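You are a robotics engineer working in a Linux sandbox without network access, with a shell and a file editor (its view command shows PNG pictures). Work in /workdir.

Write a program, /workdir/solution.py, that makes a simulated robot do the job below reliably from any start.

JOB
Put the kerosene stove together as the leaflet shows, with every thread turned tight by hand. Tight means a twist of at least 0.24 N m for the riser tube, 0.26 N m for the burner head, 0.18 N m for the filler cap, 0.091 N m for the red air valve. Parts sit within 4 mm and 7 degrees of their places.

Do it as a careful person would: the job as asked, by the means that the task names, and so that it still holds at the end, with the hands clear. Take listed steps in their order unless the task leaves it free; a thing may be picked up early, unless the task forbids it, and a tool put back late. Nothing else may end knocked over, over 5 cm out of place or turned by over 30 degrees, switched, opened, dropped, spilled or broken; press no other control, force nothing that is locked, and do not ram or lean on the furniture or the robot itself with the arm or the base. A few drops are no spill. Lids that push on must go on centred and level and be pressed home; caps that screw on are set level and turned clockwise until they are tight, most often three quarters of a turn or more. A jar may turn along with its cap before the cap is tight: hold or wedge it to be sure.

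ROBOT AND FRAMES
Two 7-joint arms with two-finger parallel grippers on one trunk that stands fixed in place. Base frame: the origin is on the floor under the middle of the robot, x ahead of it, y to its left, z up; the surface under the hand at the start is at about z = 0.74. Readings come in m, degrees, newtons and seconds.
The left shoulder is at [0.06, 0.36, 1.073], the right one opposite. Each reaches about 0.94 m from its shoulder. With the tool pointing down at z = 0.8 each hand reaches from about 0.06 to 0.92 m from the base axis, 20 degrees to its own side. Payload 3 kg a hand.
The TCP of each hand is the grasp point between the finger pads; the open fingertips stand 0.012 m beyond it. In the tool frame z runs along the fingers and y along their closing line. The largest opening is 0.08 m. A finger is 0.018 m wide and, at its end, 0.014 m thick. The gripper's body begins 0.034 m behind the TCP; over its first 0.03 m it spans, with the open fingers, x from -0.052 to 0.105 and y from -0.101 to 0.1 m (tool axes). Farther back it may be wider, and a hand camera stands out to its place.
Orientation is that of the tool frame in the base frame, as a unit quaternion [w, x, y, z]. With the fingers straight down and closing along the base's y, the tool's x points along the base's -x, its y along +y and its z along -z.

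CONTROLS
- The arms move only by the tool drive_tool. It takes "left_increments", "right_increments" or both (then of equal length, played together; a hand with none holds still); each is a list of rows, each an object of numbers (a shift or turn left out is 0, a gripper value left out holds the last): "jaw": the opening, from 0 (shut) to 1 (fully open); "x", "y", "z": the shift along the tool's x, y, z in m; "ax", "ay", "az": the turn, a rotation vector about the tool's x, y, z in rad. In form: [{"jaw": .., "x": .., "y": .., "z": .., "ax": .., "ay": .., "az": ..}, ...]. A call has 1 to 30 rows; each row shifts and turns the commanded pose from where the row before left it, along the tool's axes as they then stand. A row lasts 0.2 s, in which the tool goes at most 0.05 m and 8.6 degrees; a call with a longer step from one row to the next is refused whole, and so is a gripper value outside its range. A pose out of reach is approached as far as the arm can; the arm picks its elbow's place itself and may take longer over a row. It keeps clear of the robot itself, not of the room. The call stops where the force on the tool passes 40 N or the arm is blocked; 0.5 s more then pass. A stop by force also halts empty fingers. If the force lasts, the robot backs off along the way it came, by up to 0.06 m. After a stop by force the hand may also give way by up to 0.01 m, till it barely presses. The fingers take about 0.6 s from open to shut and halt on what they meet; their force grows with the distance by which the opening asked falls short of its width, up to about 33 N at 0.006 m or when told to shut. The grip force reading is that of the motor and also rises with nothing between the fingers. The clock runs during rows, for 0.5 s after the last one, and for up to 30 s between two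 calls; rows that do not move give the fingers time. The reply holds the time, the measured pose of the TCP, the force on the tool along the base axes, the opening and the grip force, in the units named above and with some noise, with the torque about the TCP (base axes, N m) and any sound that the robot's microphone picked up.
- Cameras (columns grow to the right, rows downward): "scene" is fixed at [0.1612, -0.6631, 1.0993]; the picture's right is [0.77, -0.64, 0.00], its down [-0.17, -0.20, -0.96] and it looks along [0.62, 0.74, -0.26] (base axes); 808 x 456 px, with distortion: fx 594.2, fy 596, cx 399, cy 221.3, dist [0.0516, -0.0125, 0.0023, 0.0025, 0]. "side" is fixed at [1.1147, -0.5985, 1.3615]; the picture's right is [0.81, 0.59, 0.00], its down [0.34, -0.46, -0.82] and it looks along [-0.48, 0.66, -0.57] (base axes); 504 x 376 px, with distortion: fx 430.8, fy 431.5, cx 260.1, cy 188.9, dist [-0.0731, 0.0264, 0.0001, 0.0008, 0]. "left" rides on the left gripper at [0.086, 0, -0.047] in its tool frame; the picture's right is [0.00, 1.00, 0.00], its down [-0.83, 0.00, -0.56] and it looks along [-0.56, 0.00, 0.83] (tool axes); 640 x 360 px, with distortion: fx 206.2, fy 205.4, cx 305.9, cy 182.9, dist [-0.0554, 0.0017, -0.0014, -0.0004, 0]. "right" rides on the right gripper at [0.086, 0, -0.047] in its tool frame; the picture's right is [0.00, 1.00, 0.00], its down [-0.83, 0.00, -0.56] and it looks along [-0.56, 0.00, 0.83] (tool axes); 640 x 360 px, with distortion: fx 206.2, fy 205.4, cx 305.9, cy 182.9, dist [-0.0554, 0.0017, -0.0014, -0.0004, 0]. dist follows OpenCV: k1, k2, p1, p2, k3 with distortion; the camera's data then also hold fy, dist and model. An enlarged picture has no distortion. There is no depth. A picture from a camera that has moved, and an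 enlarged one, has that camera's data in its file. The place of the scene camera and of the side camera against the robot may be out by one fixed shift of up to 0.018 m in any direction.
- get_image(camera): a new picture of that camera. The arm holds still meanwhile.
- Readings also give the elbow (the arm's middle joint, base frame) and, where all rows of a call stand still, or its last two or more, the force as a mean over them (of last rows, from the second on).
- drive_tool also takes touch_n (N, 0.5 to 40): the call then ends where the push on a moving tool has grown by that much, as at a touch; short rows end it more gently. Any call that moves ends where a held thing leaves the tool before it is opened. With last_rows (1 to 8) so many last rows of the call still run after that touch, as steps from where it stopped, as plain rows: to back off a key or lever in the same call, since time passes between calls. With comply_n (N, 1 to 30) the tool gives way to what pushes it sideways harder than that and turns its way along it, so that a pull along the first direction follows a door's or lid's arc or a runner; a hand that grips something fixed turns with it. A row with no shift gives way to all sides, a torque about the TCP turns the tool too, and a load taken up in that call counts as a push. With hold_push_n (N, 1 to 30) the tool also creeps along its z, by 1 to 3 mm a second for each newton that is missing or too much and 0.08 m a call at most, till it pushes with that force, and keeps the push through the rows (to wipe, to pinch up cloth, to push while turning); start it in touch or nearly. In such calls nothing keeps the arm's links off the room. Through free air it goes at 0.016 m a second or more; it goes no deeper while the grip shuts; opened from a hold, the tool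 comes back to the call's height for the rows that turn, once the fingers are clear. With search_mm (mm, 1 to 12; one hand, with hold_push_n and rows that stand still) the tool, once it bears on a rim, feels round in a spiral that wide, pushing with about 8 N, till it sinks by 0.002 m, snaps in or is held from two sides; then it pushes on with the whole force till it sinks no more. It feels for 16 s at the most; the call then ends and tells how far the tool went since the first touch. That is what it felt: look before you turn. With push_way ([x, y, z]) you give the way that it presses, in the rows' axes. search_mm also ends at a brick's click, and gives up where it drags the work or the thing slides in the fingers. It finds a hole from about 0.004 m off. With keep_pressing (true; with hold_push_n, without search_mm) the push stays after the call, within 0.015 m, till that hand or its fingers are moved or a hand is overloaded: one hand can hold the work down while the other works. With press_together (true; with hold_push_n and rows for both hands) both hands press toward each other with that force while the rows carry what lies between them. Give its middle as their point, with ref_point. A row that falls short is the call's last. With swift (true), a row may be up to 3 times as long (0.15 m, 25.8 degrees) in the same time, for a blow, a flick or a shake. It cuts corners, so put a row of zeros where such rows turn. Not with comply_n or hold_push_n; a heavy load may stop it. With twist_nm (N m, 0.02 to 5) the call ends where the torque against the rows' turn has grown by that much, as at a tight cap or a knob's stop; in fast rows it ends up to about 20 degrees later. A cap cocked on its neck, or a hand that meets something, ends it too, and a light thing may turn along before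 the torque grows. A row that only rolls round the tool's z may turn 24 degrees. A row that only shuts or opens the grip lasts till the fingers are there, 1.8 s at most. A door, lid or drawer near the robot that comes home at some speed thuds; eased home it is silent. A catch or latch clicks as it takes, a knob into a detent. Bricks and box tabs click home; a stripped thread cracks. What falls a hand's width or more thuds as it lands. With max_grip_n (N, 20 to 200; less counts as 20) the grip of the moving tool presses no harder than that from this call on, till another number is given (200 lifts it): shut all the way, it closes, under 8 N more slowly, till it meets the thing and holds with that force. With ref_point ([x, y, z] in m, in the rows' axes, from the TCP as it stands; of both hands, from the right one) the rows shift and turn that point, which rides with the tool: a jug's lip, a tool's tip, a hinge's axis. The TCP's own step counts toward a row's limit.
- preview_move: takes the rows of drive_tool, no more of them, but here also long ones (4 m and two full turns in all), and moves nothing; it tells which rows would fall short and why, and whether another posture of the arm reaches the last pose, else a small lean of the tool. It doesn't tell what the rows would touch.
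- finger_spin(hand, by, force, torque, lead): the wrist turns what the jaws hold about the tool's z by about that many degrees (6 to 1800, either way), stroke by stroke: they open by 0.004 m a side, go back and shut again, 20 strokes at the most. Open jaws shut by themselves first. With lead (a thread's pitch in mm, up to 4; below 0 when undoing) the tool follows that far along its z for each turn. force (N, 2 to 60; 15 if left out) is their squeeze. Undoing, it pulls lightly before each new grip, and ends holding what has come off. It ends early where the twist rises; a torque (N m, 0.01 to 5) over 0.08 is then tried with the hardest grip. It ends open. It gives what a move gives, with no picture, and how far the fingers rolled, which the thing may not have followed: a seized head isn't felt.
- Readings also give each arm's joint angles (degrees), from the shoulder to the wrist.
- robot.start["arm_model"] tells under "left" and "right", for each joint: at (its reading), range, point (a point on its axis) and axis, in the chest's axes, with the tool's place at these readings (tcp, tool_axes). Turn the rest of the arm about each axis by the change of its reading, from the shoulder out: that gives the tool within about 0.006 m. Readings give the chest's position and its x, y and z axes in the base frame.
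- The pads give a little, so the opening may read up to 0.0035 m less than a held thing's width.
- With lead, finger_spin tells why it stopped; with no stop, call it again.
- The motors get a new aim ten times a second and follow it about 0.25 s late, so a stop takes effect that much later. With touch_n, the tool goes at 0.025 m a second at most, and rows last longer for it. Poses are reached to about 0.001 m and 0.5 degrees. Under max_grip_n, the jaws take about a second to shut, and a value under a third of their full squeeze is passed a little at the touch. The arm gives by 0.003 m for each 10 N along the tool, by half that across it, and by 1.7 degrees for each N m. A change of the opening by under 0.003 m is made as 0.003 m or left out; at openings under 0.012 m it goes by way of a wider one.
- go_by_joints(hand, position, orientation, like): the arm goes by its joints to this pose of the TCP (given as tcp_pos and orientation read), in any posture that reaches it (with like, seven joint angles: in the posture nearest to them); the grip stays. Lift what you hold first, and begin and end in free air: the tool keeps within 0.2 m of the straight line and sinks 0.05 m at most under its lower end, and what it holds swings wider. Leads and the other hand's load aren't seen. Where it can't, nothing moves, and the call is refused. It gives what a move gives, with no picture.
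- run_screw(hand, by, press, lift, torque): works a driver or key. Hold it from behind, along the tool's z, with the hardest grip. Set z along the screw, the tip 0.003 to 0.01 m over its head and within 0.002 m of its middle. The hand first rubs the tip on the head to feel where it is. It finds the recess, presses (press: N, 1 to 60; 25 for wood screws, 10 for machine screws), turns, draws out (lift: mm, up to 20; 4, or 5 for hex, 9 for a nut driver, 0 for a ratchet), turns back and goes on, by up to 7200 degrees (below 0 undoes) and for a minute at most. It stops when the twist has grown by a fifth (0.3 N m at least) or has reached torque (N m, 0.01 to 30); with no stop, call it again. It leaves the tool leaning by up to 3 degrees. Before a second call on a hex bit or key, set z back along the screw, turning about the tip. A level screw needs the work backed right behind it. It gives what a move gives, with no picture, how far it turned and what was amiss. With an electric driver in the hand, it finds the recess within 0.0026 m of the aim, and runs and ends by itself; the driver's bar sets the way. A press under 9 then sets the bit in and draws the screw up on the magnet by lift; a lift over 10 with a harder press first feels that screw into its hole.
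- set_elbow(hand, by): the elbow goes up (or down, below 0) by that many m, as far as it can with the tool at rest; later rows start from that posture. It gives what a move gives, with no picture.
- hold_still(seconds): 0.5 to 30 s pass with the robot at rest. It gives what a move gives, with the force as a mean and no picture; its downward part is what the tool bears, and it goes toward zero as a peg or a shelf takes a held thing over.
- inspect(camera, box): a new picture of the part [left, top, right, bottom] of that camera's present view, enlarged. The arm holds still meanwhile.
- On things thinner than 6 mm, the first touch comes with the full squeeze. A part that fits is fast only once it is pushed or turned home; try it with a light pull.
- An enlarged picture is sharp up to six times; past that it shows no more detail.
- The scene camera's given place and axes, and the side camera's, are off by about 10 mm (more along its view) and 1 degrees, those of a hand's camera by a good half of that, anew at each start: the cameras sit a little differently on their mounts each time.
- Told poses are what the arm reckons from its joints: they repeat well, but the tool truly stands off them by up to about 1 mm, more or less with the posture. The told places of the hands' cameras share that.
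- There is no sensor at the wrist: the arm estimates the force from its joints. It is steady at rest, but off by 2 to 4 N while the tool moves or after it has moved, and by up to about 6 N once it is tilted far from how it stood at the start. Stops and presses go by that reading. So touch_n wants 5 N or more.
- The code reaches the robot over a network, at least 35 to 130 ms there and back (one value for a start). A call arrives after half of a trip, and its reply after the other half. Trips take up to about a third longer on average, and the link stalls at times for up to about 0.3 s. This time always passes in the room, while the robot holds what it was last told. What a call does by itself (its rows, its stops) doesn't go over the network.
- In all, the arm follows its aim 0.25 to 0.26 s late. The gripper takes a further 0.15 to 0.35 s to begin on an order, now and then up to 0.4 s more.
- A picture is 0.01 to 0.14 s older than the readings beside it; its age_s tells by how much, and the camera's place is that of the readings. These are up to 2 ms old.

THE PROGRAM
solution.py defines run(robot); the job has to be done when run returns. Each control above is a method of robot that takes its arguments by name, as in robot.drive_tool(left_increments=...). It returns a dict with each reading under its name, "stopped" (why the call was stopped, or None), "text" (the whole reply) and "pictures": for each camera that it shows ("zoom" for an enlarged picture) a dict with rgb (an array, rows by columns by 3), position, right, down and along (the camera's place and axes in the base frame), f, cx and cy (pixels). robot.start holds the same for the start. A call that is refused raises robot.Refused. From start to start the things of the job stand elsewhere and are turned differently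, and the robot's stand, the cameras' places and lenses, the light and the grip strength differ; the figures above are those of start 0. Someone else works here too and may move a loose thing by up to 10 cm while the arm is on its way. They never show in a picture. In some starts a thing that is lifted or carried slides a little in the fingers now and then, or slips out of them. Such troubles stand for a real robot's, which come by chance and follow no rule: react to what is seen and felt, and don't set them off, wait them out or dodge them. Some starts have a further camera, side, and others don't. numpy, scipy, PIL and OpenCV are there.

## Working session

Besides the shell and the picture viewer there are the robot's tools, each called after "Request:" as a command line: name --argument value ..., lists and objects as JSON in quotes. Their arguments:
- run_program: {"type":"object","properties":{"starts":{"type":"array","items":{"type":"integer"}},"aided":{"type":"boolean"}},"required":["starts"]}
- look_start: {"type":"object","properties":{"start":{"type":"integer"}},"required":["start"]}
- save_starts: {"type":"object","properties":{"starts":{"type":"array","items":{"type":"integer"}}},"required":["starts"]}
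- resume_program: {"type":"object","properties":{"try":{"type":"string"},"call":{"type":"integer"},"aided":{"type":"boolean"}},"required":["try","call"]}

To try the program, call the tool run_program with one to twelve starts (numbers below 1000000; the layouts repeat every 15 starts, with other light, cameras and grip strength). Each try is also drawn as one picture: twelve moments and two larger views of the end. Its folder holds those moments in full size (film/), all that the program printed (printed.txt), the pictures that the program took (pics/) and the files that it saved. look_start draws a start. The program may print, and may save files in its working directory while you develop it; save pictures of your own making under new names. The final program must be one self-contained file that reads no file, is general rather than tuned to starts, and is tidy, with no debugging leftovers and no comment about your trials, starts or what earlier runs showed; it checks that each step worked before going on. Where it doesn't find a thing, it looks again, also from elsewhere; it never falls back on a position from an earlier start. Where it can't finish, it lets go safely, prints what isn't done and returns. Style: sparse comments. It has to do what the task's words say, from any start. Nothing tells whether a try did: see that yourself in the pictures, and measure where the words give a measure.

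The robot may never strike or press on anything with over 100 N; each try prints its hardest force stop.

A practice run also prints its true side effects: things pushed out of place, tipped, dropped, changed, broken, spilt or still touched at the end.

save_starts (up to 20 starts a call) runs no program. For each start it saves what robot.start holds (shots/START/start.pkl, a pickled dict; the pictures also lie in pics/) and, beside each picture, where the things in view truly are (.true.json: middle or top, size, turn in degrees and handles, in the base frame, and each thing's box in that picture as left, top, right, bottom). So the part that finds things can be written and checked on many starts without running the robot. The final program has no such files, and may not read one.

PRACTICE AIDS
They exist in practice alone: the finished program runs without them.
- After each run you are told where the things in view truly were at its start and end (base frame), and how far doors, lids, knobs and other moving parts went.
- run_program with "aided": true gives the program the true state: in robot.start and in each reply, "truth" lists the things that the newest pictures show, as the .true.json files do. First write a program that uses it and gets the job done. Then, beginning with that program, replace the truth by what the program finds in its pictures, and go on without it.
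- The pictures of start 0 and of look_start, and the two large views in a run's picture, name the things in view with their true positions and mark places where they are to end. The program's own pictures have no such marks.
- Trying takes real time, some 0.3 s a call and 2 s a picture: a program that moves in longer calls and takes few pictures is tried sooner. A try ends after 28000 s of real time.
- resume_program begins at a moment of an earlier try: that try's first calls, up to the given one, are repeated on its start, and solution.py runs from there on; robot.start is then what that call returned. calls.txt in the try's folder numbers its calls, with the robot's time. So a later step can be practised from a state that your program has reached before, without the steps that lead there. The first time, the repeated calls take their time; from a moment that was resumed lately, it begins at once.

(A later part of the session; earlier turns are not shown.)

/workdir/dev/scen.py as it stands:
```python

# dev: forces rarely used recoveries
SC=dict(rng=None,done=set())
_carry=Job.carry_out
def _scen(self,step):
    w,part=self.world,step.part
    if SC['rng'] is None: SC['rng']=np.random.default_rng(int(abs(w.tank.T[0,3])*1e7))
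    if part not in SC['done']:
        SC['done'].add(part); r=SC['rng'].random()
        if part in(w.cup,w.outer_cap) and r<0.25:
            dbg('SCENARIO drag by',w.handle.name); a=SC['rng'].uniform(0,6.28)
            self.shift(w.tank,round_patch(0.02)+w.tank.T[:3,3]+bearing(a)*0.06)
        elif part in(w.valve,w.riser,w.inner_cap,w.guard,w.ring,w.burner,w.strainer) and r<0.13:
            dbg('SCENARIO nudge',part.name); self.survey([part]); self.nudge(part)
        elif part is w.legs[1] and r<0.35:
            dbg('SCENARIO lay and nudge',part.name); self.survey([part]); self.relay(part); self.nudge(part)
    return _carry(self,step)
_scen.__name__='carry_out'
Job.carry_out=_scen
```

Request:
run_program --starts '[100,101,102,103,104,105,106,107,108,109,110,112]' --aided true

```text
start 100: the program ran to its end; ended at 1907 s after 1160 calls; force stops 0; side effects: none; picture: runs/035_start100/film.png
truly, at the start (base frame, m): stove tank middle [0.704, 0.174, 0.798], turned 97.0 degrees; fuel strainer middle [0.664, -0.056, 0.751], turned -69.0 degrees; pump plunger middle [0.779, -0.201, 0.772], turned -77.0 degrees; copper spirit cup middle [0.63, 0.007, 0.746], turned -162.0 degrees; inner flame cap middle [0.889, -0.09, 0.747], turned 23.0 degrees; outer flame cap middle [0.631, -0.213, 0.753], turned 141.0 degrees; wind guard middle [0.776, -0.002, 0.757], turned 105.0 degrees; stove leg middle [0.82, -0.095, 0.828], turned -90.0 degrees; stove leg middle [0.82, -0.14, 0.828], turned -90.0 degrees; stove leg middle [0.82, -0.185, 0.828], turned -90.0 degrees; pan ring middle [0.809, 0.469, 0.747], turned 152.0 degrees; filler cap middle [0.641, 0.335, 0.756], turned -171.0 degrees; red air valve middle [0.601, 0.42, 0.746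], turned 120.0 degrees; riser tube middle [0.865, 0.214, 0.753], turned 51.0 degrees; burner head middle [0.72, -0.345, 0.77], turned 157.0 degrees
truly, at the end (base frame, m): stove tank middle [0.705, 0.173, 0.798], turned 96.0 degrees; fuel strainer middle [0.729, 0.129, 0.837], turned -49.0 degrees; pump plunger middle [0.73, 0.249, 0.85], turned -128.0 degrees; copper spirit cup middle [0.696, 0.172, 0.86], turned -59.0 degrees; inner flame cap middle [0.696, 0.172, 0.915], turned 15.0 degrees; outer flame cap middle [0.696, 0.172, 0.915], turned 178.0 degrees; wind guard middle [0.696, 0.173, 0.907], turned -85.0 degrees; stove leg middle [0.644, 0.243, 0.868], turned -39.0 degrees; stove leg middle [0.661, 0.091, 0.868], turned 84.0 degrees; stove leg middle [0.784, 0.182, 0.868], turned -130.0 degrees; pan ring middle [0.691, 0.16, 0.947], turned -24.0 degrees; filler cap middle [0.728, 0.128, 0.845], turned 37.0 degrees; red air valve middle [0.728, 0.128, 0.861], turned 152.0 degrees; riser tube middle [0.696, 0.172, 0.849], turned -171.0 degrees; burner head middle [0.696, 0.172, 0.887], turned 94.0 degrees
Mishap: the strainer slipped out of the fingers.
Mishap: the wind guard slipped out of the fingers.
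The stove is put together.

start 101: the program ran to its end; ended at 1625 s after 1015 calls; force stops 0; side effects: none; picture: runs/035_start101/film.png
truly, at the start (base frame, m): stove tank middle [0.705, -0.051, 0.798], turned -92.0 degrees; fuel strainer middle [0.668, 0.196, 0.751], turned 66.0 degrees; pump plunger middle [0.726, -0.226, 0.772], turned -87.0 degrees; copper spirit cup middle [0.671, -0.491, 0.746], turned 44.0 degrees; inner flame cap middle [0.841, -0.185, 0.747], turned 151.0 degrees; outer flame cap middle [0.928, -0.303, 0.753], turned -3.0 degrees; wind guard middle [0.641, -0.246, 0.757], turned 104.0 degrees; stove leg middle [0.821, -0.26, 0.828], turned -85.0 degrees; stove leg middle [0.825, -0.305, 0.828], turned -85.0 degrees; stove leg middle [0.829, -0.349, 0.828], turned -85.0 degrees; pan ring middle [0.793, 0.168, 0.747], turned 179.0 degrees; filler cap middle [0.755, 0.35, 0.756], turned -106.0 degrees; red air valve middle [0.645, 0.276, 0.746], turned 93.0 degrees; riser tube middle [0.572, 0.059, 0.753], turned -109.0 degrees; burner head middle [0.665, -0.348, 0.77], turned 88.0 degrees; parts block middle [0.829, -0.359, 0.753], turned -85.0 degrees
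truly, at the end (base frame, m): stove tank middle [0.704, -0.049, 0.798], turned -92.0 degrees; fuel strainer middle [0.687, -0.002, 0.837], turned 8.0 degrees; pump plunger middle [0.669, -0.121, 0.85], turned 38.0 degrees; copper spirit cup middle [0.713, -0.049, 0.86], turned 74.0 degrees; inner flame cap middle [0.841, -0.185, 0.747], turned 151.0 degrees; outer flame cap middle [0.928, -0.303, 0.753], turned -3.0 degrees; wind guard middle [0.641, -0.246, 0.757], turned 104.0 degrees; stove leg middle [0.821, -0.26, 0.828], turned -85.0 degrees; stove leg middle [0.825, -0.305, 0.828], turned -85.0 degrees; stove leg middle [0.829, -0.349, 0.828], turned -85.0 degrees; pan ring middle [0.793, 0.168, 0.747], turned 179.0 degrees; filler cap middle [0.687, -0.002, 0.845], turned 152.0 degrees; red air valve middle [0.687, -0.002, 0.861], turned 2.0 degrees; riser tube middle [0.713, -0.05, 0.849], turned -95.0 degrees; burner head middle [0.713, -0.05, 0.887], turned -153.0 degrees
Mishap: something on the table has moved.
Mishap: something on the table has moved.
Mishap: the burner head slipped out of the fingers.
Mishap: the burner head slipped out of the fingers.
Mishap: the grip on the tank failed.
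Mishap: the grip on the tank failed.
Mishap: the grip on the tank failed.
Mishap: the grip on the tank failed.
Mishap: the grip on the tank failed.
Mishap: the grip on the tank failed.
Mishap: the grip on the tank failed.
Not done: inner flame cap, outer flame cap, wind guard, leg 1, leg 2, leg 3, pan ring.

start 102: the program ran to its end; ended at 2125 s after 1324 calls; force stops 0; side effects: none; picture: runs/035_start102/film.png
truly, at the start (base frame, m): stove tank middle [0.663, -0.158, 0.798], turned 96.0 degrees; fuel strainer middle [0.711, -0.029, 0.751], turned -63.0 degrees; pump plunger middle [0.805, -0.156, 0.772], turned -23.0 degrees; copper spirit cup middle [0.587, -0.339, 0.746], turned 98.0 degrees; inner flame cap middle [0.878, -0.097, 0.747], turned 131.0 degrees; outer flame cap middle [0.687, -0.404, 0.753], turned 26.0 degrees; wind guard middle [0.697, -0.56, 0.757], turned -79.0 degrees; stove leg middle [0.819, -0.293, 0.828], turned -90.0 degrees; stove leg middle [0.819, -0.338, 0.828], turned -90.0 degrees; stove leg middle [0.819, -0.383, 0.828], turned -90.0 degrees; pan ring middle [0.697, 0.257, 0.747], turned 79.0 degrees; filler cap middle [0.617, 0.063, 0.756], turned -1.0 degrees; red air valve middle [0.826, 0.122, 0.746], turned 100.0 degrees; riser tube middle [0.663, -0.323, 0.753], turned 152.0 degrees; burner head middle [0.956, -0.391, 0.77], turned -49.0 degrees
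truly, at the end (base frame, m): stove tank middle [0.711, -0.046, 0.798], turned 98.0 degrees; fuel strainer middle [0.736, -0.09, 0.837], turned -145.0 degrees; pump plunger middle [0.733, 0.031, 0.85], turned 163.0 degrees; copper spirit cup middle [0.703, -0.047, 0.86], turned -156.0 degrees; inner flame cap middle [0.701, -0.046, 0.915], turned -101.0 degrees; outer flame cap middle [0.702, -0.046, 0.915], turned -26.0 degrees; wind guard middle [0.703, -0.047, 0.907], turned 20.0 degrees; stove leg middle [0.648, 0.022, 0.868], turned 87.0 degrees; stove leg middle [0.669, -0.128, 0.868], turned 99.0 degrees; stove leg middle [0.789, -0.034, 0.868], turned -12.0 degrees; pan ring middle [0.715, -0.045, 0.947], turned 98.0 degrees; filler cap middle [0.736, -0.089, 0.845], turned 91.0 degrees; red air valve middle [0.736, -0.089, 0.861], turned 59.0 degrees; riser tube middle [0.702, -0.047, 0.849], turned -156.0 degrees; burner head middle [0.702, -0.047, 0.887], turned 74.0 degrees
Mishap: the grip on the inner flame cap failed.
Mishap: something on the table has moved.
Mishap: the grip on the tank failed.
Mishap: the grip on the tank failed.
Mishap: the grip on the tank failed.
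Mishap: the grip on the tank failed.
Mishap: the grip on the tank failed.
Mishap: the grip on the tank failed.
The stove is put together.

start 103: the program ran to its end; ended at 1676 s after 1055 calls; force stops 0; side effects: none; picture: runs/035_start103/film.png
truly, at the start (base frame, m): stove tank middle [0.729, 0.013, 0.798], turned -1.0 degrees; fuel strainer middle [0.594, 0.378, 0.751], turned -62.0 degrees; pump plunger middle [0.884, -0.054, 0.772], turned 16.0 degrees; copper spirit cup middle [0.591, -0.031, 0.746], turned -172.0 degrees; inner flame cap middle [0.716, -0.119, 0.747], turned 173.0 degrees; outer flame cap middle [0.923, -0.265, 0.753], turned -26.0 degrees; wind guard middle [0.634, -0.299, 0.757], turned -151.0 degrees; stove leg middle [0.82, -0.195, 0.828], turned -90.0 degrees; stove leg middle [0.82, -0.24, 0.828], turned -90.0 degrees; stove leg middle [0.82, -0.285, 0.828], turned -90.0 degrees; pan ring middle [0.811, 0.255, 0.747], turned -28.0 degrees; filler cap middle [0.65, 0.33, 0.756], turned -34.0 degrees; red air valve middle [0.602, 0.238, 0.746], turned -28.0 degrees; riser tube middle [0.604, -0.193, 0.753], turned 109.0 degrees; burner head middle [0.743, -0.299, 0.77], turned 151.0 degrees; parts block middle [0.82, -0.295, 0.753], turned -90.0 degrees
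truly, at the end (base frame, m): stove tank middle [0.726, 0.0, 0.798], turned -16.0 degrees; fuel strainer middle [0.676, -0.005, 0.837], turned -153.0 degrees; pump plunger middle [0.786, -0.052, 0.85], turned -52.0 degrees; copper spirit cup middle [0.729, 0.009, 0.86], turned 120.0 degrees; inner flame cap middle [0.729, 0.009, 0.915], turned -157.0 degrees; outer flame cap middle [0.727, 0.009, 0.915], turned -71.0 degrees; wind guard middle [0.728, 0.009, 0.907], turned -122.0 degrees; stove leg middle [0.814, 0.029, 0.868], turned 26.0 degrees; stove leg middle [0.667, 0.072, 0.868], turned -27.0 degrees; stove leg middle [0.703, -0.076, 0.868], turned -31.0 degrees; pan ring middle [0.721, 0.017, 0.947], turned -137.0 degrees; filler cap middle [0.676, -0.004, 0.845], turned -57.0 degrees; red air valve middle [0.676, -0.004, 0.861], turned 55.0 degrees; riser tube middle [0.728, 0.009, 0.849], turned 25.0 degrees; burner head middle [0.728, 0.009, 0.887], turned 104.0 degrees
The stove is put together.

start 104: the program ran to its end; ended at 1967 s after 1223 calls; force stops 0; side effects: none; picture: runs/035_start104/film.png
truly, at the start (base frame, m): stove tank middle [0.745, 0.126, 0.798], turned 167.0 degrees; fuel strainer middle [0.568, 0.196, 0.751], turned 146.0 degrees; pump plunger middle [0.822, -0.013, 0.772], turned -56.0 degrees; copper spirit cup middle [0.76, -0.025, 0.746], turned 10.0 degrees; inner flame cap middle [0.639, -0.192, 0.747], turned -145.0 degrees; outer flame cap middle [0.609, -0.032, 0.753], turned 50.0 degrees; wind guard middle [0.664, -0.283, 0.757], turned -98.0 degrees; stove leg middle [0.82, -0.095, 0.828], turned -90.0 degrees; stove leg middle [0.82, -0.14, 0.828], turned -90.0 degrees; stove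 leg middle [0.82, -0.185, 0.828], turned -90.0 degrees; pan ring middle [0.799, 0.359, 0.747], turned -92.0 degrees; filler cap middle [0.728, 0.521, 0.756], turned -38.0 degrees; red air valve middle [0.622, 0.319, 0.746], turned -82.0 degrees; riser tube middle [0.717, -0.212, 0.753], turned -150.0 degrees; burner head middle [0.879, -0.328, 0.764], turned 123.0 degrees
truly, at the end (base frame, m): stove tank middle [0.746, 0.126, 0.798], turned 167.0 degrees; fuel strainer middle [0.795, 0.134, 0.837], turned 13.0 degrees; pump plunger middle [0.682, 0.174, 0.85], turned -91.0 degrees; copper spirit cup middle [0.745, 0.118, 0.86], turned -39.0 degrees; inner flame cap middle [0.745, 0.118, 0.915], turned -38.0 degrees; outer flame cap middle [0.744, 0.119, 0.915], turned -144.0 degrees; wind guard middle [0.744, 0.118, 0.907], turned 175.0 degrees; stove leg middle [0.66, 0.091, 0.868], turned 126.0 degrees; stove leg middle [0.809, 0.058, 0.868], turned 41.0 degrees; stove leg middle [0.763, 0.204, 0.868], turned -162.0 degrees; pan ring middle [0.753, 0.111, 0.947], turned 48.0 degrees; filler cap middle [0.796, 0.134, 0.845], turned 115.0 degrees; red air valve middle [0.796, 0.134, 0.861], turned -14.0 degrees; riser tube middle [0.744, 0.118, 0.849], turned -106.0 degrees; burner head middle [0.744, 0.118, 0.887], turned 172.0 degrees
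Mishap: something on the table has moved.
Mishap: the grip on the riser tube failed.
Mishap: something on the table has moved.
Mishap: the leg 2 cannot be reached.
The stove is put together.

start 105: the program ran to its end; ended at 1647 s after 1000 calls; force stops 0; side effects: none; picture: runs/035_start105/film.png
truly, at the start (base frame, m): stove tank middle [0.661, 0.035, 0.798], turned 9.0 degrees; fuel strainer middle [0.607, 0.347, 0.751], turned -23.0 degrees; pump plunger middle [0.927, -0.201, 0.772], turned -29.0 degrees; copper spirit cup middle [0.837, -0.08, 0.746], turned -127.0 degrees; inner flame cap middle [0.748, -0.201, 0.747], turned -142.0 degrees; outer flame cap middle [0.806, 0.093, 0.753], turned 67.0 degrees; wind guard middle [0.655, -0.272, 0.757], turned 46.0 degrees; stove leg middle [0.822, -0.173, 0.828], turned -90.0 degrees; stove leg middle [0.822, -0.218, 0.828], turned -90.0 degrees; stove leg middle [0.822, -0.263, 0.828], turned -90.0 degrees; pan ring middle [0.77, 0.266, 0.747], turned 103.0 degrees; filler cap middle [0.748, 0.417, 0.756], turned -87.0 degrees; red air valve middle [0.598, 0.395, 0.746], turned 83.0 degrees; riser tube middle [0.66, -0.126, 0.753], turned 138.0 degrees; burner head middle [0.639, -0.362, 0.77], turned 11.0 degrees; parts block middle [0.822, -0.273, 0.753], turned -90.0 degrees
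truly, at the end (base frame, m): stove tank middle [0.661, 0.034, 0.798], turned 9.0 degrees; fuel strainer middle [0.618, 0.01, 0.837], turned -150.0 degrees; pump plunger middle [0.738, 0.013, 0.85], turned -24.0 degrees; copper spirit cup middle [0.66, 0.044, 0.86], turned -165.0 degrees; inner flame cap middle [0.66, 0.043, 0.915], turned 166.0 degrees; outer flame cap middle [0.66, 0.044, 0.915], turned 2.0 degrees; wind guard middle [0.893, 0.015, 0.768], turned -125.0 degrees; stove leg middle [0.828, -0.172, 0.828], turned -89.0 degrees; stove leg middle [0.823, -0.217, 0.828], turned -90.0 degrees; stove leg middle [0.823, -0.262, 0.828], turned -90.0 degrees; pan ring middle [0.77, 0.266, 0.747], turned 103.0 degrees; filler cap middle [0.618, 0.01, 0.845], turned -82.0 degrees; red air valve middle [0.618, 0.01, 0.861], turned 105.0 degrees; riser tube middle [0.66, 0.043, 0.849], turned 139.0 degrees; burner head middle [0.66, 0.043, 0.887], turned -172.0 degrees
Mishap: the wind guard slipped out of the fingers.
Mishap: the grip on the tank failed.
Mishap: the grip on the tank failed.
Mishap: the grip on the tank failed.
Mishap: the grip on the tank failed.
Mishap: the grip on the tank failed.
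Mishap: the grip on the tank failed.
Mishap: the grip on the tank failed.
Not done: wind guard, leg 1, leg 2, leg 3, pan ring.

start 106: the program ran to its end; ended at 1353 s after 788 calls; force stops 0; side effects: none; picture: runs/035_start106/film.png
truly, at the start (base frame, m): stove tank middle [0.673, -0.028, 0.798], turned -6.0 degrees; fuel strainer middle [0.662, 0.118, 0.751], turned 45.0 degrees; pump plunger middle [0.837, -0.446, 0.772], turned -157.0 degrees; copper spirit cup middle [0.816, -0.045, 0.746], turned -155.0 degrees; inner flame cap middle [0.586, -0.222, 0.747], turned 35.0 degrees; outer flame cap middle [0.655, -0.267, 0.753], turned 172.0 degrees; wind guard middle [0.73, -0.197, 0.757], turned 87.0 degrees; stove leg middle [0.812, -0.214, 0.828], turned -91.0 degrees; stove leg middle [0.811, -0.259, 0.828], turned -91.0 degrees; stove leg middle [0.81, -0.304, 0.828], turned -91.0 degrees; pan ring middle [0.78, 0.297, 0.747], turned -47.0 degrees; filler cap middle [0.813, 0.041, 0.756], turned 152.0 degrees; red air valve middle [0.806, 0.119, 0.746], turned -84.0 degrees; riser tube middle [0.595, -0.277, 0.753], turned -106.0 degrees; burner head middle [0.862, -0.147, 0.77], turned 82.0 degrees; parts block middle [0.81, -0.314, 0.753], turned -91.0 degrees
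truly, at the end (base frame, m): stove tank middle [0.672, -0.029, 0.798], turned -6.0 degrees; pump plunger middle [0.741, -0.069, 0.85], turned 135.0 degrees; copper spirit cup middle [0.673, -0.02, 0.86], turned 4.0 degrees; inner flame cap middle [0.586, -0.222, 0.747], turned 35.0 degrees; outer flame cap middle [0.655, -0.267, 0.753], turned 172.0 degrees; wind guard middle [0.73, -0.197, 0.757], turned 87.0 degrees; stove leg middle [0.82, -0.219, 0.828], turned -88.0 degrees; stove leg middle [0.81, -0.257, 0.828], turned -88.0 degrees; stove leg middle [0.813, -0.304, 0.828], turned -92.0 degrees; pan ring middle [0.78, 0.297, 0.747], turned -47.0 degrees; filler cap middle [0.623, -0.042, 0.845], turned 77.0 degrees; red air valve middle [0.623, -0.042, 0.861], turned 77.0 degrees; riser tube middle [0.673, -0.02, 0.849], turned 122.0 degrees; burner head middle [0.914, -0.074, 0.765], turned -168.0 degrees
Mishap: the grip on the burner head failed.
Mishap: something on the table has moved.
Mishap: the burner head cannot be reached.
Mishap: the burner head cannot be reached.
Mishap: the burner head cannot be reached.
Mishap: the burner head cannot be reached.
Mishap: the burner head cannot be reached.
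Mishap: the burner head cannot be reached.
Mishap: the burner head cannot be reached.
Mishap: the burner head cannot be reached.
Mishap: the burner head cannot be reached.
Mishap: the burner head cannot be reached.
Not done: burner head, inner flame cap, outer flame cap, wind guard, leg 1, leg 2, leg 3, pan ring.

start 107: the program ran to its end; ended at 1713 s after 1047 calls; force stops 0; side effects: none; picture: runs/035_start107/film.png
truly, at the start (base frame, m): stove tank middle [0.701, 0.05, 0.798], turned -90.0 degrees; fuel strainer middle [0.77, 0.179, 0.751], turned -147.0 degrees; pump plunger middle [0.656, -0.107, 0.772], turned 53.0 degrees; copper spirit cup middle [0.73, -0.184, 0.746], turned -166.0 degrees; inner flame cap middle [0.764, -0.252, 0.747], turned 66.0 degrees; outer flame cap middle [0.762, -0.081, 0.753], turned -53.0 degrees; wind guard middle [0.848, -0.368, 0.757], turned -40.0 degrees; stove leg middle [0.876, -0.079, 0.828], turned -99.0 degrees; stove leg middle [0.868, -0.124, 0.828], turned -99.0 degrees; stove leg middle [0.861, -0.168, 0.828], turned -99.0 degrees; pan ring middle [0.777, 0.476, 0.747], turned 71.0 degrees; filler cap middle [0.632, 0.214, 0.756], turned -179.0 degrees; red air valve middle [0.841, 0.201, 0.746], turned -77.0 degrees; riser tube middle [0.581, 0.202, 0.753], turned -111.0 degrees; burner head middle [0.652, -0.229, 0.77], turned 1.0 degrees
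truly, at the end (base frame, m): stove tank middle [0.695, 0.058, 0.798], turned -92.0 degrees; fuel strainer middle [0.679, 0.105, 0.837], turned 120.0 degrees; pump plunger middle [0.659, -0.014, 0.85], turned -114.0 degrees; copper spirit cup middle [0.704, 0.057, 0.86], turned 80.0 degrees; inner flame cap middle [0.704, 0.058, 0.915], turned 93.0 degrees; outer flame cap middle [0.704, 0.058, 0.915], turned -84.0 degrees; wind guard middle [0.705, 0.056, 0.907], turned -103.0 degrees; stove leg middle [0.745, -0.021, 0.868], turned -4.0 degrees; stove leg middle [0.751, 0.132, 0.868], turned -72.0 degrees; stove leg middle [0.616, 0.061, 0.868], turned -138.0 degrees; pan ring middle [0.692, 0.058, 0.947], turned -92.0 degrees; filler cap middle [0.679, 0.105, 0.845], turned 103.0 degrees; red air valve middle [0.679, 0.105, 0.861], turned -4.0 degrees; riser tube middle [0.704, 0.058, 0.849], turned -95.0 degrees; burner head middle [0.704, 0.057, 0.887], turned 102.0 degrees
Mishap: the leg 2 cannot be reached.
The stove is put together.

start 108: the program ran to its end; ended at 2374 s after 1426 calls; force stops 0; side effects: none; picture: runs/035_start108/film.png
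truly, at the start (base frame, m): stove tank middle [0.812, 0.168, 0.798], turned -13.0 degrees; fuel strainer middle [0.62, 0.251, 0.751], turned -51.0 degrees; pump plunger middle [0.861, 0.006, 0.772], turned -130.0 degrees; copper spirit cup middle [0.616, -0.074, 0.746], turned -108.0 degrees; inner flame cap middle [0.819, -0.404, 0.747], turned -100.0 degrees; outer flame cap middle [0.627, 0.007, 0.753], turned 139.0 degrees; wind guard middle [0.734, -0.061, 0.757], turned -43.0 degrees; stove leg middle [0.82, -0.095, 0.828], turned -90.0 degrees; stove leg middle [0.82, -0.14, 0.828], turned -90.0 degrees; stove leg middle [0.82, -0.185, 0.828], turned -90.0 degrees; pan ring middle [0.78, 0.454, 0.747], turned 43.0 degrees; filler cap middle [0.674, 0.068, 0.756], turned 174.0 degrees; red air valve middle [0.602, 0.097, 0.746], turned 92.0 degrees; riser tube middle [0.709, -0.297, 0.753], turned -180.0 degrees; burner head middle [0.9, -0.12, 0.77], turned -82.0 degrees; parts block middle [0.82, -0.195, 0.753], turned -90.0 degrees
truly, at the end (base frame, m): stove tank middle [0.766, 0.174, 0.798], turned -45.0 degrees; fuel strainer middle [0.721, 0.194, 0.837], turned -111.0 degrees; pump plunger middle [0.794, 0.099, 0.85], turned -153.0 degrees; copper spirit cup middle [0.773, 0.181, 0.86], turned -49.0 degrees; inner flame cap middle [0.772, 0.18, 0.915], turned -150.0 degrees; outer flame cap middle [0.773, 0.18, 0.915], turned 89.0 degrees; wind guard middle [0.773, 0.18, 0.907], turned 77.0 degrees; stove leg middle [0.857, 0.157, 0.868], turned -15.0 degrees; stove leg middle [0.751, 0.266, 0.868], turned 78.0 degrees; stove leg middle [0.71, 0.118, 0.868], turned 144.0 degrees; pan ring middle [0.764, 0.172, 0.947], turned -45.0 degrees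; filler cap middle [0.721, 0.195, 0.845], turned 123.0 degrees; red air valve middle [0.721, 0.195, 0.861], turned 26.0 degrees; riser tube middle [0.773, 0.181, 0.849], turned -26.0 degrees; burner head middle [0.773, 0.181, 0.887], turned -69.0 degrees
Mishap: the riser tube slipped out of the fingers.
Mishap: the riser tube slipped out of the fingers.
Mishap: the outer flame cap slipped out of the fingers.
Mishap: the leg 2 cannot be reached.
Mishap: the leg 2 does not go onto its seat.
Mishap: the leg 2 is not to be seen down on its seat.
Mishap: the leg 2 slipped out of the fingers.
Mishap: the leg 2 does not go onto its seat.
The stove is put together.

start 109: the program ran to its end; ended at 1746 s after 1078 calls; force stops 0; side effects: none; picture: runs/035_start109/film.png
truly, at the start (base frame, m): stove tank middle [0.661, 0.106, 0.798], turned -89.0 degrees; fuel strainer middle [0.696, 0.362, 0.751], turned -28.0 degrees; pump plunger middle [0.729, -0.266, 0.772], turned 8.0 degrees; copper spirit cup middle [0.727, -0.36, 0.746], turned 50.0 degrees; inner flame cap middle [0.661, -0.077, 0.747], turned 74.0 degrees; outer flame cap middle [0.842, 0.199, 0.753], turned 95.0 degrees; wind guard middle [0.591, -0.22, 0.757], turned 178.0 degrees; stove leg middle [0.841, -0.104, 0.828], turned -98.0 degrees; stove leg middle [0.834, -0.149, 0.828], turned -98.0 degrees; stove leg middle [0.828, -0.193, 0.828], turned -98.0 degrees; pan ring middle [0.849, 0.457, 0.747], turned -66.0 degrees; filler cap middle [0.845, 0.13, 0.756], turned -2.0 degrees; red air valve middle [0.694, 0.259, 0.746], turned -124.0 degrees; riser tube middle [0.659, -0.134, 0.753], turned -48.0 degrees; burner head middle [0.883, 0.003, 0.77], turned 129.0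 degrees; parts block middle [0.826, -0.203, 0.753], turned -98.0 degrees
truly, at the end (base frame, m): stove tank middle [0.66, 0.107, 0.798], turned -89.0 degrees; fuel strainer middle [0.641, 0.154, 0.837], turned 91.0 degrees; pump plunger middle [0.628, 0.034, 0.85], turned -88.0 degrees; copper spirit cup middle [0.669, 0.108, 0.86], turned -174.0 degrees; inner flame cap middle [0.67, 0.108, 0.915], turned -1.0 degrees; outer flame cap middle [0.669, 0.107, 0.915], turned 96.0 degrees; wind guard middle [0.67, 0.108, 0.907], turned 148.0 degrees; stove leg middle [0.714, 0.032, 0.868], turned 168.0 degrees; stove leg middle [0.712, 0.184, 0.868], turned -30.0 degrees; stove leg middle [0.581, 0.106, 0.868], turned -78.0 degrees; pan ring middle [0.675, 0.117, 0.947], turned 151.0 degrees; filler cap middle [0.642, 0.154, 0.845], turned 88.0 degrees; red air valve middle [0.642, 0.154, 0.861], turned 39.0 degrees; riser tube middle [0.669, 0.107, 0.849], turned -149.0 degrees; burner head middle [0.669, 0.107, 0.887], turned 52.0 degrees
Mishap: there is no place to put the air valve.
Mishap: the grip on the tank failed.
The stove is put together.

start 110: the program ran to its end; ended at 1529 s after 872 calls; force stops 0; side effects: none; picture: runs/035_start110/film.png
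truly, at the start (base frame, m): stove tank middle [0.69, -0.044, 0.798], turned -2.0 degrees; fuel strainer middle [0.642, 0.355, 0.751], turned 36.0 degrees; pump plunger middle [0.706, -0.397, 0.772], turned -104.0 degrees; copper spirit cup middle [0.59, -0.198, 0.746], turned -43.0 degrees; inner flame cap middle [0.807, -0.16, 0.747], turned -90.0 degrees; outer flame cap middle [0.906, -0.117, 0.753], turned 154.0 degrees; wind guard middle [0.61, -0.391, 0.757], turned 68.0 degrees; stove leg middle [0.8, -0.238, 0.828], turned -93.0 degrees; stove leg middle [0.797, -0.283, 0.828], turned -93.0 degrees; stove leg middle [0.795, -0.327, 0.828], turned -93.0 degrees; pan ring middle [0.836, 0.348, 0.747], turned -11.0 degrees; filler cap middle [0.861, 0.035, 0.756], turned -93.0 degrees; red air valve middle [0.567, 0.336, 0.746], turned -75.0 degrees; riser tube middle [0.715, -0.27, 0.753], turned 10.0 degrees; burner head middle [0.804, -0.481, 0.77], turned 79.0 degrees; parts block middle [0.795, -0.337, 0.753], turned -93.0 degrees
truly, at the end (base frame, m): stove tank middle [0.694, 0.034, 0.798], turned -36.0 degrees; fuel strainer middle [0.645, 0.047, 0.837], turned 39.0 degrees; pump plunger middle [0.734, -0.035, 0.85], turned -165.0 degrees; copper spirit cup middle [0.59, -0.198, 0.746], turned -43.0 degrees; inner flame cap middle [0.807, -0.16, 0.747], turned -90.0 degrees; outer flame cap middle [0.631, 0.27, 0.753], turned 168.0 degrees; wind guard middle [0.61, -0.391, 0.757], turned 68.0 degrees; stove leg middle [0.8, -0.238, 0.828], turned -93.0 degrees; stove leg middle [0.797, -0.283, 0.828], turned -93.0 degrees; stove leg middle [0.795, -0.327, 0.828], turned -93.0 degrees; pan ring middle [0.836, 0.348, 0.747], turned -11.0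 degrees; filler cap middle [0.646, 0.047, 0.845], turned -102.0 degrees; red air valve middle [0.646, 0.047, 0.861], turned 97.0 degrees; riser tube middle [0.7, 0.041, 0.849], turned 49.0 degrees; burner head middle [0.804, -0.481, 0.77], turned 79.0 degrees
Mishap: the filler cap slipped out of the fingers.
Mishap: the strainer slipped out of the fingers.
Mishap: the strainer slipped out of the fingers.
Mishap: the filler cap slipped out of the fingers.
Mishap: something on the table has moved.
Mishap: something on the table has moved.
Mishap: something on the table has moved.
Mishap: something on the table has moved.
Mishap: something on the table has moved.
Mishap: something on the table has moved.
Mishap: something on the table has moved.
Not done: spirit cup, burner head, inner flame cap, outer flame cap, wind guard, leg 1, leg 2, leg 3, pan ring.

start 112: the program ran to its end; ended at 2179 s after 1333 calls; force stops 0; side effects: none; picture: runs/035_start112/film.png
truly, at the start (base frame, m): stove tank middle [0.751, 0.192, 0.798], turned 175.0 degrees; fuel strainer middle [0.621, 0.173, 0.751], turned -176.0 degrees; pump plunger middle [0.694, 0.054, 0.772], turned -77.0 degrees; copper spirit cup middle [0.724, -0.234, 0.746], turned 177.0 degrees; inner flame cap middle [0.629, 0.02, 0.747], turned -93.0 degrees; outer flame cap middle [0.707, -0.029, 0.753], turned 59.0 degrees; wind guard middle [0.637, -0.188, 0.757], turned 128.0 degrees; stove leg middle [0.82, 0.005, 0.828], turned -90.0 degrees; stove leg middle [0.82, -0.04, 0.828], turned -90.0 degrees; stove leg middle [0.82, -0.085, 0.828], turned -90.0 degrees; pan ring middle [0.764, 0.432, 0.747], turned -95.0 degrees; filler cap middle [0.688, 0.597, 0.756], turned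 112.0 degrees; red air valve middle [0.639, 0.486, 0.746], turned 78.0 degrees; riser tube middle [0.601, 0.245, 0.753], turned 53.0 degrees; burner head middle [0.919, -0.111, 0.77], turned 116.0 degrees; parts block middle [0.82, -0.095, 0.753], turned -90.0 degrees
truly, at the end (base frame, m): stove tank middle [0.771, 0.327, 0.798], turned 157.0 degrees; fuel strainer middle [0.82, 0.325, 0.837], turned -139.0 degrees; pump plunger middle [0.717, 0.386, 0.85], turned 64.0 degrees; copper spirit cup middle [0.767, 0.319, 0.86], turned -172.0 degrees; inner flame cap middle [0.768, 0.319, 0.915], turned -19.0 degrees; outer flame cap middle [0.767, 0.318, 0.915], turned 129.0 degrees; wind guard middle [0.768, 0.319, 0.907], turned -46.0 degrees; stove leg middle [0.68, 0.309, 0.868], turned -160.0 degrees; stove leg middle [0.82, 0.249, 0.868], turned -156.0 degrees; stove leg middle [0.802, 0.4, 0.868], turned -158.0 degrees; pan ring middle [0.774, 0.308, 0.947], turned 37.0 degrees; filler cap middle [0.821, 0.325, 0.845], turned -81.0 degrees; red air valve middle [0.821, 0.325, 0.861], turned 152.0 degrees; riser tube middle [0.767, 0.319, 0.849], turned -139.0 degrees; burner head middle [0.767, 0.319, 0.887], turned 70.0 degrees
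Mishap: the grip on the riser tube failed.
Mishap: something on the table has moved.
Mishap: the outer flame cap slipped out of the fingers.
The stove is put together.
```

```bash
cd /workdir
F='traced\|twist\|fitted\| tank 0\.\|dragged?'; grep -H SCENARIO runs/035_*/log.txt | cut -c6-90; for s in 101 105; do echo == $s; grep -v "$F" runs/035_start$s/log.txt | grep -m1 -B9 -A1 "grip on the tank failed" | cut -c1-200; done; grep -h -B1 "grip on the tank failed" runs/035_*/log.txt | grep gripped | cut -d' ' -f3-6 | tr '\n' ';'; echo; echo == 110;  grep -v "$F" runs/035_start110/log.txt | tail -24 | cut -c1-200
```

```text
035_start102/log.txt:#217 375s/618 SCENARIO nudge strainer 
035_start102/log.txt:#778 1313s/1796 SCENARIO drag by riser tube 
035_start102/log.txt:#1079 1758s/2424 SCENARIO drag by burner head 
035_start103/log.txt:#423 672s/943 SCENARIO nudge riser tube 
035_start103/log.txt:#729 1172s/1627 SCENARIO nudge inner flame cap 
035_start104/log.txt:#1031 1639s/2195 SCENARIO lay and nudge leg 2 
035_start104/log.txt:#1156 1848s/2469 SCENARIO nudge pan ring 
035_start107/log.txt:#873 1423s/2057 SCENARIO lay and nudge leg 2 
035_start108/log.txt:#986 1613s/2183 SCENARIO lay and nudge leg 2 
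035_start109/log.txt:#823 1358s/1907 SCENARIO drag by burner head 
035_start112/log.txt:#727 1170s/1624 SCENARIO drag by riser tube 
035_start112/log.txt:#823 1330s/1780 SCENARIO nudge burner head 
035_start112/log.txt:#977 1598s/2172 SCENARIO nudge inner flame cap 
== 101
#795 1301s/1733 at grasp [0.27 -0.96 0.21] [-0.4 0.3 1. ] 
#798 1305s/1736 gripped 45.6 47.1 35.4 [-0.4 0.7 0. ] 
#894 1462s/2021 CHECKPOINT return_block 
#894 1462s/2021 CHECKPOINT carry_out inner flame cap 
#894 1462s/2022 make way inner flame cap ['tank'] 
#894 1462s/2022 shift tank [715.41 -50.03] [670.41 -20.03] 0 [] 
#894 1462s/2022 take tank left 0.45 pitch 0 [0. 0. 161.1] lean 0 0 goal [670.41 -20.03 740. ] 0 
#914 1494s/2046 at grasp [-0.16 0.48 0.17] [0. -1. 1.1] 
#915 1495s/2049 gripped 56.4 47.1 34.8 [0.3 -0.3 1.5] 
#918 1499s/2054 MISHAP the grip on the tank failed 
#918 1499s/2055 make way inner flame cap ['tank'] 
== 105
#869 1446s/2002 STOP drive_tool stopped in row 4 (right hand): the held thing left the tool; the commanded pose is now the measured one heard: thud 
#870 1447s/2003 slipped wind guard 0.0 
#870 1447s/2003 MISHAP the wind guard slipped out of the fingers 
#877 1454s/2010 blob [888. 14.87] 145 ('wind guard', 1.63, ([897.4 , 15.32, 768.41]), 90) 
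#877 1454s/2011 make way wind guard ['tank'] 
#877 1454s/2012 shift tank [660.06 45.47] [660.06 -74.53] 0 [] 
#877 1454s/2012 take tank left 0.86 pitch 0 [0. 0. 161.1] lean 0 0 goal [660.06 -74.53 740. ] 0 
#890 1478s/2030 at grasp [-0.3 -0.29 -0.43] [2.2 -0.4 -1.2] 
#891 1480s/2033 gripped 57.0 47.1 32.8 [2. -0.6 -1.2] 
#894 1484s/2039 MISHAP the grip on the tank failed 
#894 1484s/2039 make way wind guard ['tank'] 
gripped 56.4 47.1 34.8;gripped 56.4 47.1 35.1;gripped 56.7 47.1 35.2;gripped 56.7 47.1 35.0;gripped 56.4 47.1 35.0;gripped 56.4 47.1 35.1;gripped 56.7 47.1 34.8;gripped 56.9 47.1 35.0;gripped 56.9 47.1 34.5;gripped 56.5 47.1 35.0;gripped 56.2 47.1 34.5;gripped 56.2 47.1 34.6;gripped 56.9 47.1 35.6;gripped 57.0 47.1 32.8;gripped 56.7 47.1 32.9;gripped 56.7 47.1 32.9;gripped 57.0 47.1 32.8;gripped 56.7 47.1 33.0;gripped 57.0 47.1 32.8;gripped 56.4 47.1 33.3;gripped 56.4 47.1 45.5;
== 110
#779 1362s/1779 gone inner flame cap [v85]
#779 1362s/1779 MISHAP something on the table has moved 
#791 1376s/1791 blob [806.96 -163.93] 46 ('inner flame cap', 1.67, ([807.88, -162.15, 747.51]), 0) 
#791 1376s/1792 take spirit cup left 0.66 pitch 0 [0. 0. 14.2] lean 0 0 goal [699.57 39.86 855.22] 0 
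#797 1396s/1804 gone inner flame cap [v86]
#797 1396s/1804 MISHAP something on the table has moved 
#809 1407s/1815 blob [806.35 -164.34] 46 ('inner flame cap', 1.68, ([807.82, -162.25, 747.43]), 0) 
#809 1407s/1816 take spirit cup left 0.66 pitch 0 [0. 0. 14.2] lean 0 0 goal [699.57 39.86 855.22] 0 
#815 1426s/1827 gone inner flame cap [v87]
#815 1426s/1827 MISHAP something on the table has moved 
#826 1438s/1836 blob [806.47 -164.52] 46 ('inner flame cap', 1.66, ([807.57, -162.36, 747.55]), 0) 
#826 1438s/1837 take spirit cup left 0.66 pitch 0 [0. 0. 14.2] lean 0 0 goal [699.57 39.86 855.22] 0 
#832 1457s/1850 gone inner flame cap [v88]
#832 1457s/1850 MISHAP something on the table has moved 
#843 1471s/1862 blob [806.48 -164.79] 54 ('inner flame cap', 1.68, ([807.91, -162.71, 747.01]), 0) 
#843 1471s/1862 take spirit cup left 0.66 pitch 0 [0. 0. 14.2] lean 0 0 goal [699.57 39.86 855.22] 0 
#849 1490s/1874 gone inner flame cap [v89]
#849 1490s/1874 MISHAP something on the table has moved 
#861 1502s/1885 blob [806.38 -164.91] 44 ('inner flame cap', 1.64, ([807.41, -162.14, 747.81]), 0) 
#861 1502s/1885 take spirit cup left 0.66 pitch 0 [0. 0. 14.2] lean 0 0 goal [699.57 39.86 855.22] 0 
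#867 1520s/1898 gone inner flame cap [v90]
#867 1520s/1898 MISHAP something on the table has moved 
#867 1520s/1898 CHECKPOINT return_block 
#867 1520s/1898 CHECKPOINT park 
```

```bash
cd /workdir; F='traced\|twist\|fitted\| tank 0\.\|dragged?'; echo == 106; grep -v "$F" runs/035_start106/log.txt | sed -n '/carry_out burner/,$p' | head -24 | cut -c1-200; echo == 108; grep -v 'traced\|twist\|dragged?' runs/035_start108/log.txt | sed -n '/carry_out leg 2/,/carry_out leg 3/p' | cut -c1-190 | grep -v "at grasp\|above\|rivals\|explore" | head -64
```

```text
== 106
#654 1103s/1468 CHECKPOINT carry_out burner head 
#654 1103s/1468 make way burner head ['block'] 
#654 1103s/1470 shift block [811.14 -314.52] [856.14 -344.52] -15 [] 
#654 1103s/1470 take block right 0.96 pitch 10 [60.56 -0. 19.65] lean 10 10 goal [856.14 -344.52 740. ] 0 
#662 1120s/1484 measure block 0.71 0.83 [-1.3 -0.25 0.92] [809.84 -314.68 740.6 ] [v75]
#666 1126s/1489 at grasp [-0.1 0.22 0.18] [2.3 -0.1 -0.9] 
#667 1128s/1491 gripped 60.0 60.0 27.5 [2. -0.9 0.4] 
#670 1132s/1498 lifted -0.25051927393826556 [1.8 0.2 -2.2] 
#671 1135s/1502 dragged [-0.31 -0.47 1.24] [2.2 -0.5 -1.2] 
#677 1142s/1510 measure block 0.73 0.85 [0.91 0.18 0.59] [856.97 -344.86 740.59] [v76]
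#677 1142s/1510 take burner head right 1.34 pitch -20 [1.09 0. 49.01] lean 20 20 goal [671.62 -20.62 861.83] 0 
#685 1155s/1521 measure burner head 0.64 0.9 [-4.89 2.13 0.44] [861.36 -147.37 740.46] [v77]
#688 1160s/1524 at grasp [-0.65 0.56 -0.3 ] [1.8 0.3 -0.5] 
#693 1167s/1529 gripped 0.0 47.1 22.2 [2.2 -0.4 0.3] 
#696 1171s/1531 MISHAP the grip on the burner head failed 
#696 1171s/1532 take burner head right 1.17 pitch -10 [0.56 0. 47.65] lean 10 10 goal [671.62 -20.62 861.83] 0 
#701 1175s/1536 gone burner head [v78]
#702 1175s/1539 blob [915.22 -62.15] 4525 ('burner head', 1.72, ([913.64, -73.6 , 765.28]), 137) 
#702 1175s/1539 MISHAP something on the table has moved 
#709 1188s/1549 rivals [0.56, 0.56] [9.95 9.95] 
#709 1188s/1549 measure burner head 0.56 0.83 [1.6 -0.79 0.04] [903.19 -91.03 787.17] [v79]
#709 1188s/1552 MISHAP the burner head cannot be reached 
#715 1196s/1560 blob [926.34 -71.91] 482 ('burner head', 1.76, ([916.42, -74.04, 764.82]), 137) 
#721 1211s/1573 explore burner head 0.71 [1. 0.85] 1 False [914.62 -73.39 765.19] [0.4 0.56 -0.73] [(914, -74, 765, 137)] [v80]
== 108
#986 1613s/2183 CHECKPOINT carry_out leg 2 
#986 1613s/2183 SCENARIO lay and nudge leg 2 
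#986 1613s/2187 take leg 2 right 3.64 pitch 20 [-1.09 0. 139.01] lean 20 59 goal [714.74 38.83 744.51] 79 
#1000 1640s/2209 measure leg 2 0.56 0.88 [-4.53 -4.23 0.01] [821.99 -140.45 747.95] [v112]
#1003 1646s/2213 gripped 9.4 9.2 35.6 [0.1 0. -1.2] 
#1017 1668s/2246 in hand leg 2 0.43 0.47 [0.93 -0.85 1.17] [-0.29 5.48 0.13] [v113]
#1019 1672s/2251 set down -1.1 [0.5 -0.4 -1.1] 
#1024 1677s/2255 measure leg 2 0.32 0.96 [-1.16 -0.69 -0.32] [713.31 37.73 743.49] [v114]
#1031 1686s/2264 measure leg 2 0.49 0.9 [4.18 -0.31 -2.41] [716.11 38.23 743.95] [v115]
#1031 1686s/2265 MISHAP the leg 2 cannot be reached 
#1037 1692s/2271 measure leg 2 0.05 0.93 [-11.03 1.46 -0.75] [821.76 -140.27 747.74] [v116]
#1038 1692s/2273 blob [668.29 -46.2 ] 360 ('leg 2', 1.23, ([666.57, -44.36, 746.61]), 89) 
#1039 1692s/2276 measure leg 2 0.3 0.95 [8.19 14.04 3.51] [634.95 -100.79 753.28] [v118]
#1039 1692s/2277 take leg 2 left 2.17 pitch 60 [-7.77 0. 80.1 ] lean 32 60 goal [754.33 263.66 786.97] 0 
#1051 1723s/2299 measure leg 2 0.37 0.9 [1.93 6.89 -2.74] [636.11 -93.25 753.61] [v120]
#1058 1735s/2307 gripped 7.9 9.2 35.9 [-2.6 -0.5 0.3] 
#1070 1755s/2333 in hand leg 2 0.59 0.58 [-1.03 0.49 0.83] [-0.27 1.54 0.5 ] [v121]
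#1072 1755s/2336 tank 0.52 [0.74 0.95 -0.83] [0.07 -0.05 0.2 ] [773.87 178.28 738.82] [v122]
#1080 1771s/2372 inserted -4.6 [-0.11 -0.09 -4.59] [-2.5 2.9 19.1] 
#1085 1776s/2382 in hand leg 2 0.47 0.47 [-7.93 0.31 7.49] [-0.1 -6.09 0.16] [v123]
#1087 1776s/2385 tank 0.55 [0.15 0.27 -0.09] [0.04 0.02 -0.02] [774.01 178.55 738.74] [v124]
#1095 1793s/2401 inserted -6.6 [0.75 -0.51 -6.62] [-2.8 -0.9 -0.2] 
#1100 1798s/2409 in hand leg 2 0.39 0.44 [-0.94 -0.5 -4.35] [0.18 0.79 -0.26] [v125]
#1102 1798s/2412 tank 0.53 [-0.09 -0.58 0.21] [-0.15 -0. 0.05] [773.93 177.97 738.95] [v126]
#1110 1815s/2432 inserted -6.5 [0.49 0.37 -6.53] [-2.4 -0.8 0.2] 
#1112 1819s/2438 MISHAP the leg 2 does not go onto its seat 
#1124 1844s/2471 swung? 0.22 0.6 [v127]
#1124 1844s/2471 in hand leg 2 0.22 0.6 [-73.68 3.76 25.82] [-28.32 -15.48 -22.87] [v128]
#1126 1853s/2479 set down -0.1 [-1.1 1.1 -0.9] 
#1131 1858s/2486 measure leg 2 0.42 0.9 [20.26 -18.88 13.3 ] [742.2 15.31 773.09] [v130]
#1131 1858s/2486 take leg 2 left 1.55 pitch 50 [-2.45 0. 95.56] lean 50 50 goal [754.76 264.26 786.19] 0 
#1140 1868s/2497 measure leg 2 0.32 0.95 [2.18 7.92 -0.14] [742.7 25.3 773. ] [v132]
#1143 1875s/2502 gripped 7.9 9.2 36.1 [0.7 0.2 -0.9] 
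#1155 1898s/2526 in hand leg 2 0.35 0.39 [-4.1 -1.9 -1.34] [0.68 1.65 -0.83] [v133]
#1157 1898s/2529 tank 0.49 [-0.33 -0.07 -0.48] [0.18 -0.03 -0.08] [773.6 177.91 738.47] [v134]
#1164 1910s/2543 inserted 17.7 [1.1 0.15 17.68] [-1.9 -0.8 -0.1] 
#1165 1917s/2559 STOP drive_tool stopped in row 2 (left hand): the held thing left the tool; the commanded pose is now the measured one 
#1165 1917s/2559 searched -31.6 [-2.02 -1.78 -31.55] [-1.8 -0.6 0.1] 
#1170 1922s/2563 fitted leg 2 0.15 0.47 [0.87 0.69 1.37] 0.4 [v135]
#1170 1922s/2563 MISHAP the leg 2 is not to be seen down on its seat 
#1178 1932s/2570 tank 0.48 [0.33 -0.03 0.77] [0.18 -0.17 -0.1 ] [773.92 177.88 739.25] [v136]
#1179 1932s/2572 fitted leg 2 0.12 0.83 [-0.76 0.24 -6.83] 1.3 [v137]
#1185 1937s/2576 blob [706.27 301.75] 212 ('leg 2', 1.48, ([743.71, 257.4 , 747.1 ]), 89) 
#1186 1937s/2579 measure leg 2 0.49 0.94 [-5.23 6.59 0.15] [687.44 326.86 745.79] [v139]
#1186 1937s/2582 take leg 2 left 7.48 pitch 110 [-11.61 0. 22.91] lean 21 21 goal [700.49 -4.87 744.6 ] 89 
#1193 1959s/2598 measure leg 2 0.7 0.98 [4.95 -7.63 -1.49] [691.68 318.62 743.08] [v141]
#1198 1968s/2606 gripped 8.4 9.2 36.0 [-1.7 0.3 -1. ] 
#1201 1973s/2613 STOP drive_tool stopped in row 3 (left hand): the held thing left the tool; the commanded pose is now the measured one 
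#1202 1974s/2614 slipped leg 2 0.0 
#1202 1974s/2614 MISHAP the leg 2 slipped out of the fingers 
#1206 1980s/2620 STOP drive_tool None heard: thud 
#1209 1981s/2622 blob [636. 393.92] 342 ('leg 2', 1.2, ([702.82, 424.37, 745.97]), 89) 
#1210 1981s/2625 measure leg 2 0.38 0.91 [-44.96 -18.68 0.03] [582.61 375.77 744.15] [v143]
#1210 1981s/2625 take leg 2 left 2.95 pitch 60 [-11.37 0. 83.1 ] lean 29 60 goal [754.85 263.92 786.97] 0 
#1217 2000s/2636 blob [725.01 239.95] 540 None 
#1218 2000s/2639 measure leg 2 0.34 0.89 [5.72 2.08 0.11] [587.85 379.09 744.71] [v145]
#1221 2007s/2644 gripped 8.6 9.2 36.3 [-2.5 0. 0.7] 
#1230 2020s/2661 in hand leg 2 0.52 0.61 [-5.33 -0.08 -6.49] [-0.08 0.2 0.13] [v146]
#1235 2024s/2668 in hand leg 2 0.6 0.61 [0.03 0.1 0.11] [-0.07 1.12 0.12] [v147]
#1237 2024s/2671 tank 0.52 [0.03 0.38 -0.5 ] [-0.26 0.18 0.14] [773.95 178.26 738.74] [v148]
#1244 2035s/2693 inserted 25.2 [1.47 -0.11 25.19] [-2.7 -1.4 1.1] 
#1245 2052s/2741 searched 24.2 [3.54 1.58 24.23] [-7.2 1.6 7.3] 
#1250 2056s/2751 in hand leg 2 0.49 0.56 [-2.97 -0.61 -0.95] [0.25 1.02 -0.48] [v149]
#1252 2056s/2754 tank 0.51 [-0.08 0.37 -0.06] [0.04 -0.03 -0.07] [773.87 178.63 738.68] [v150]
```

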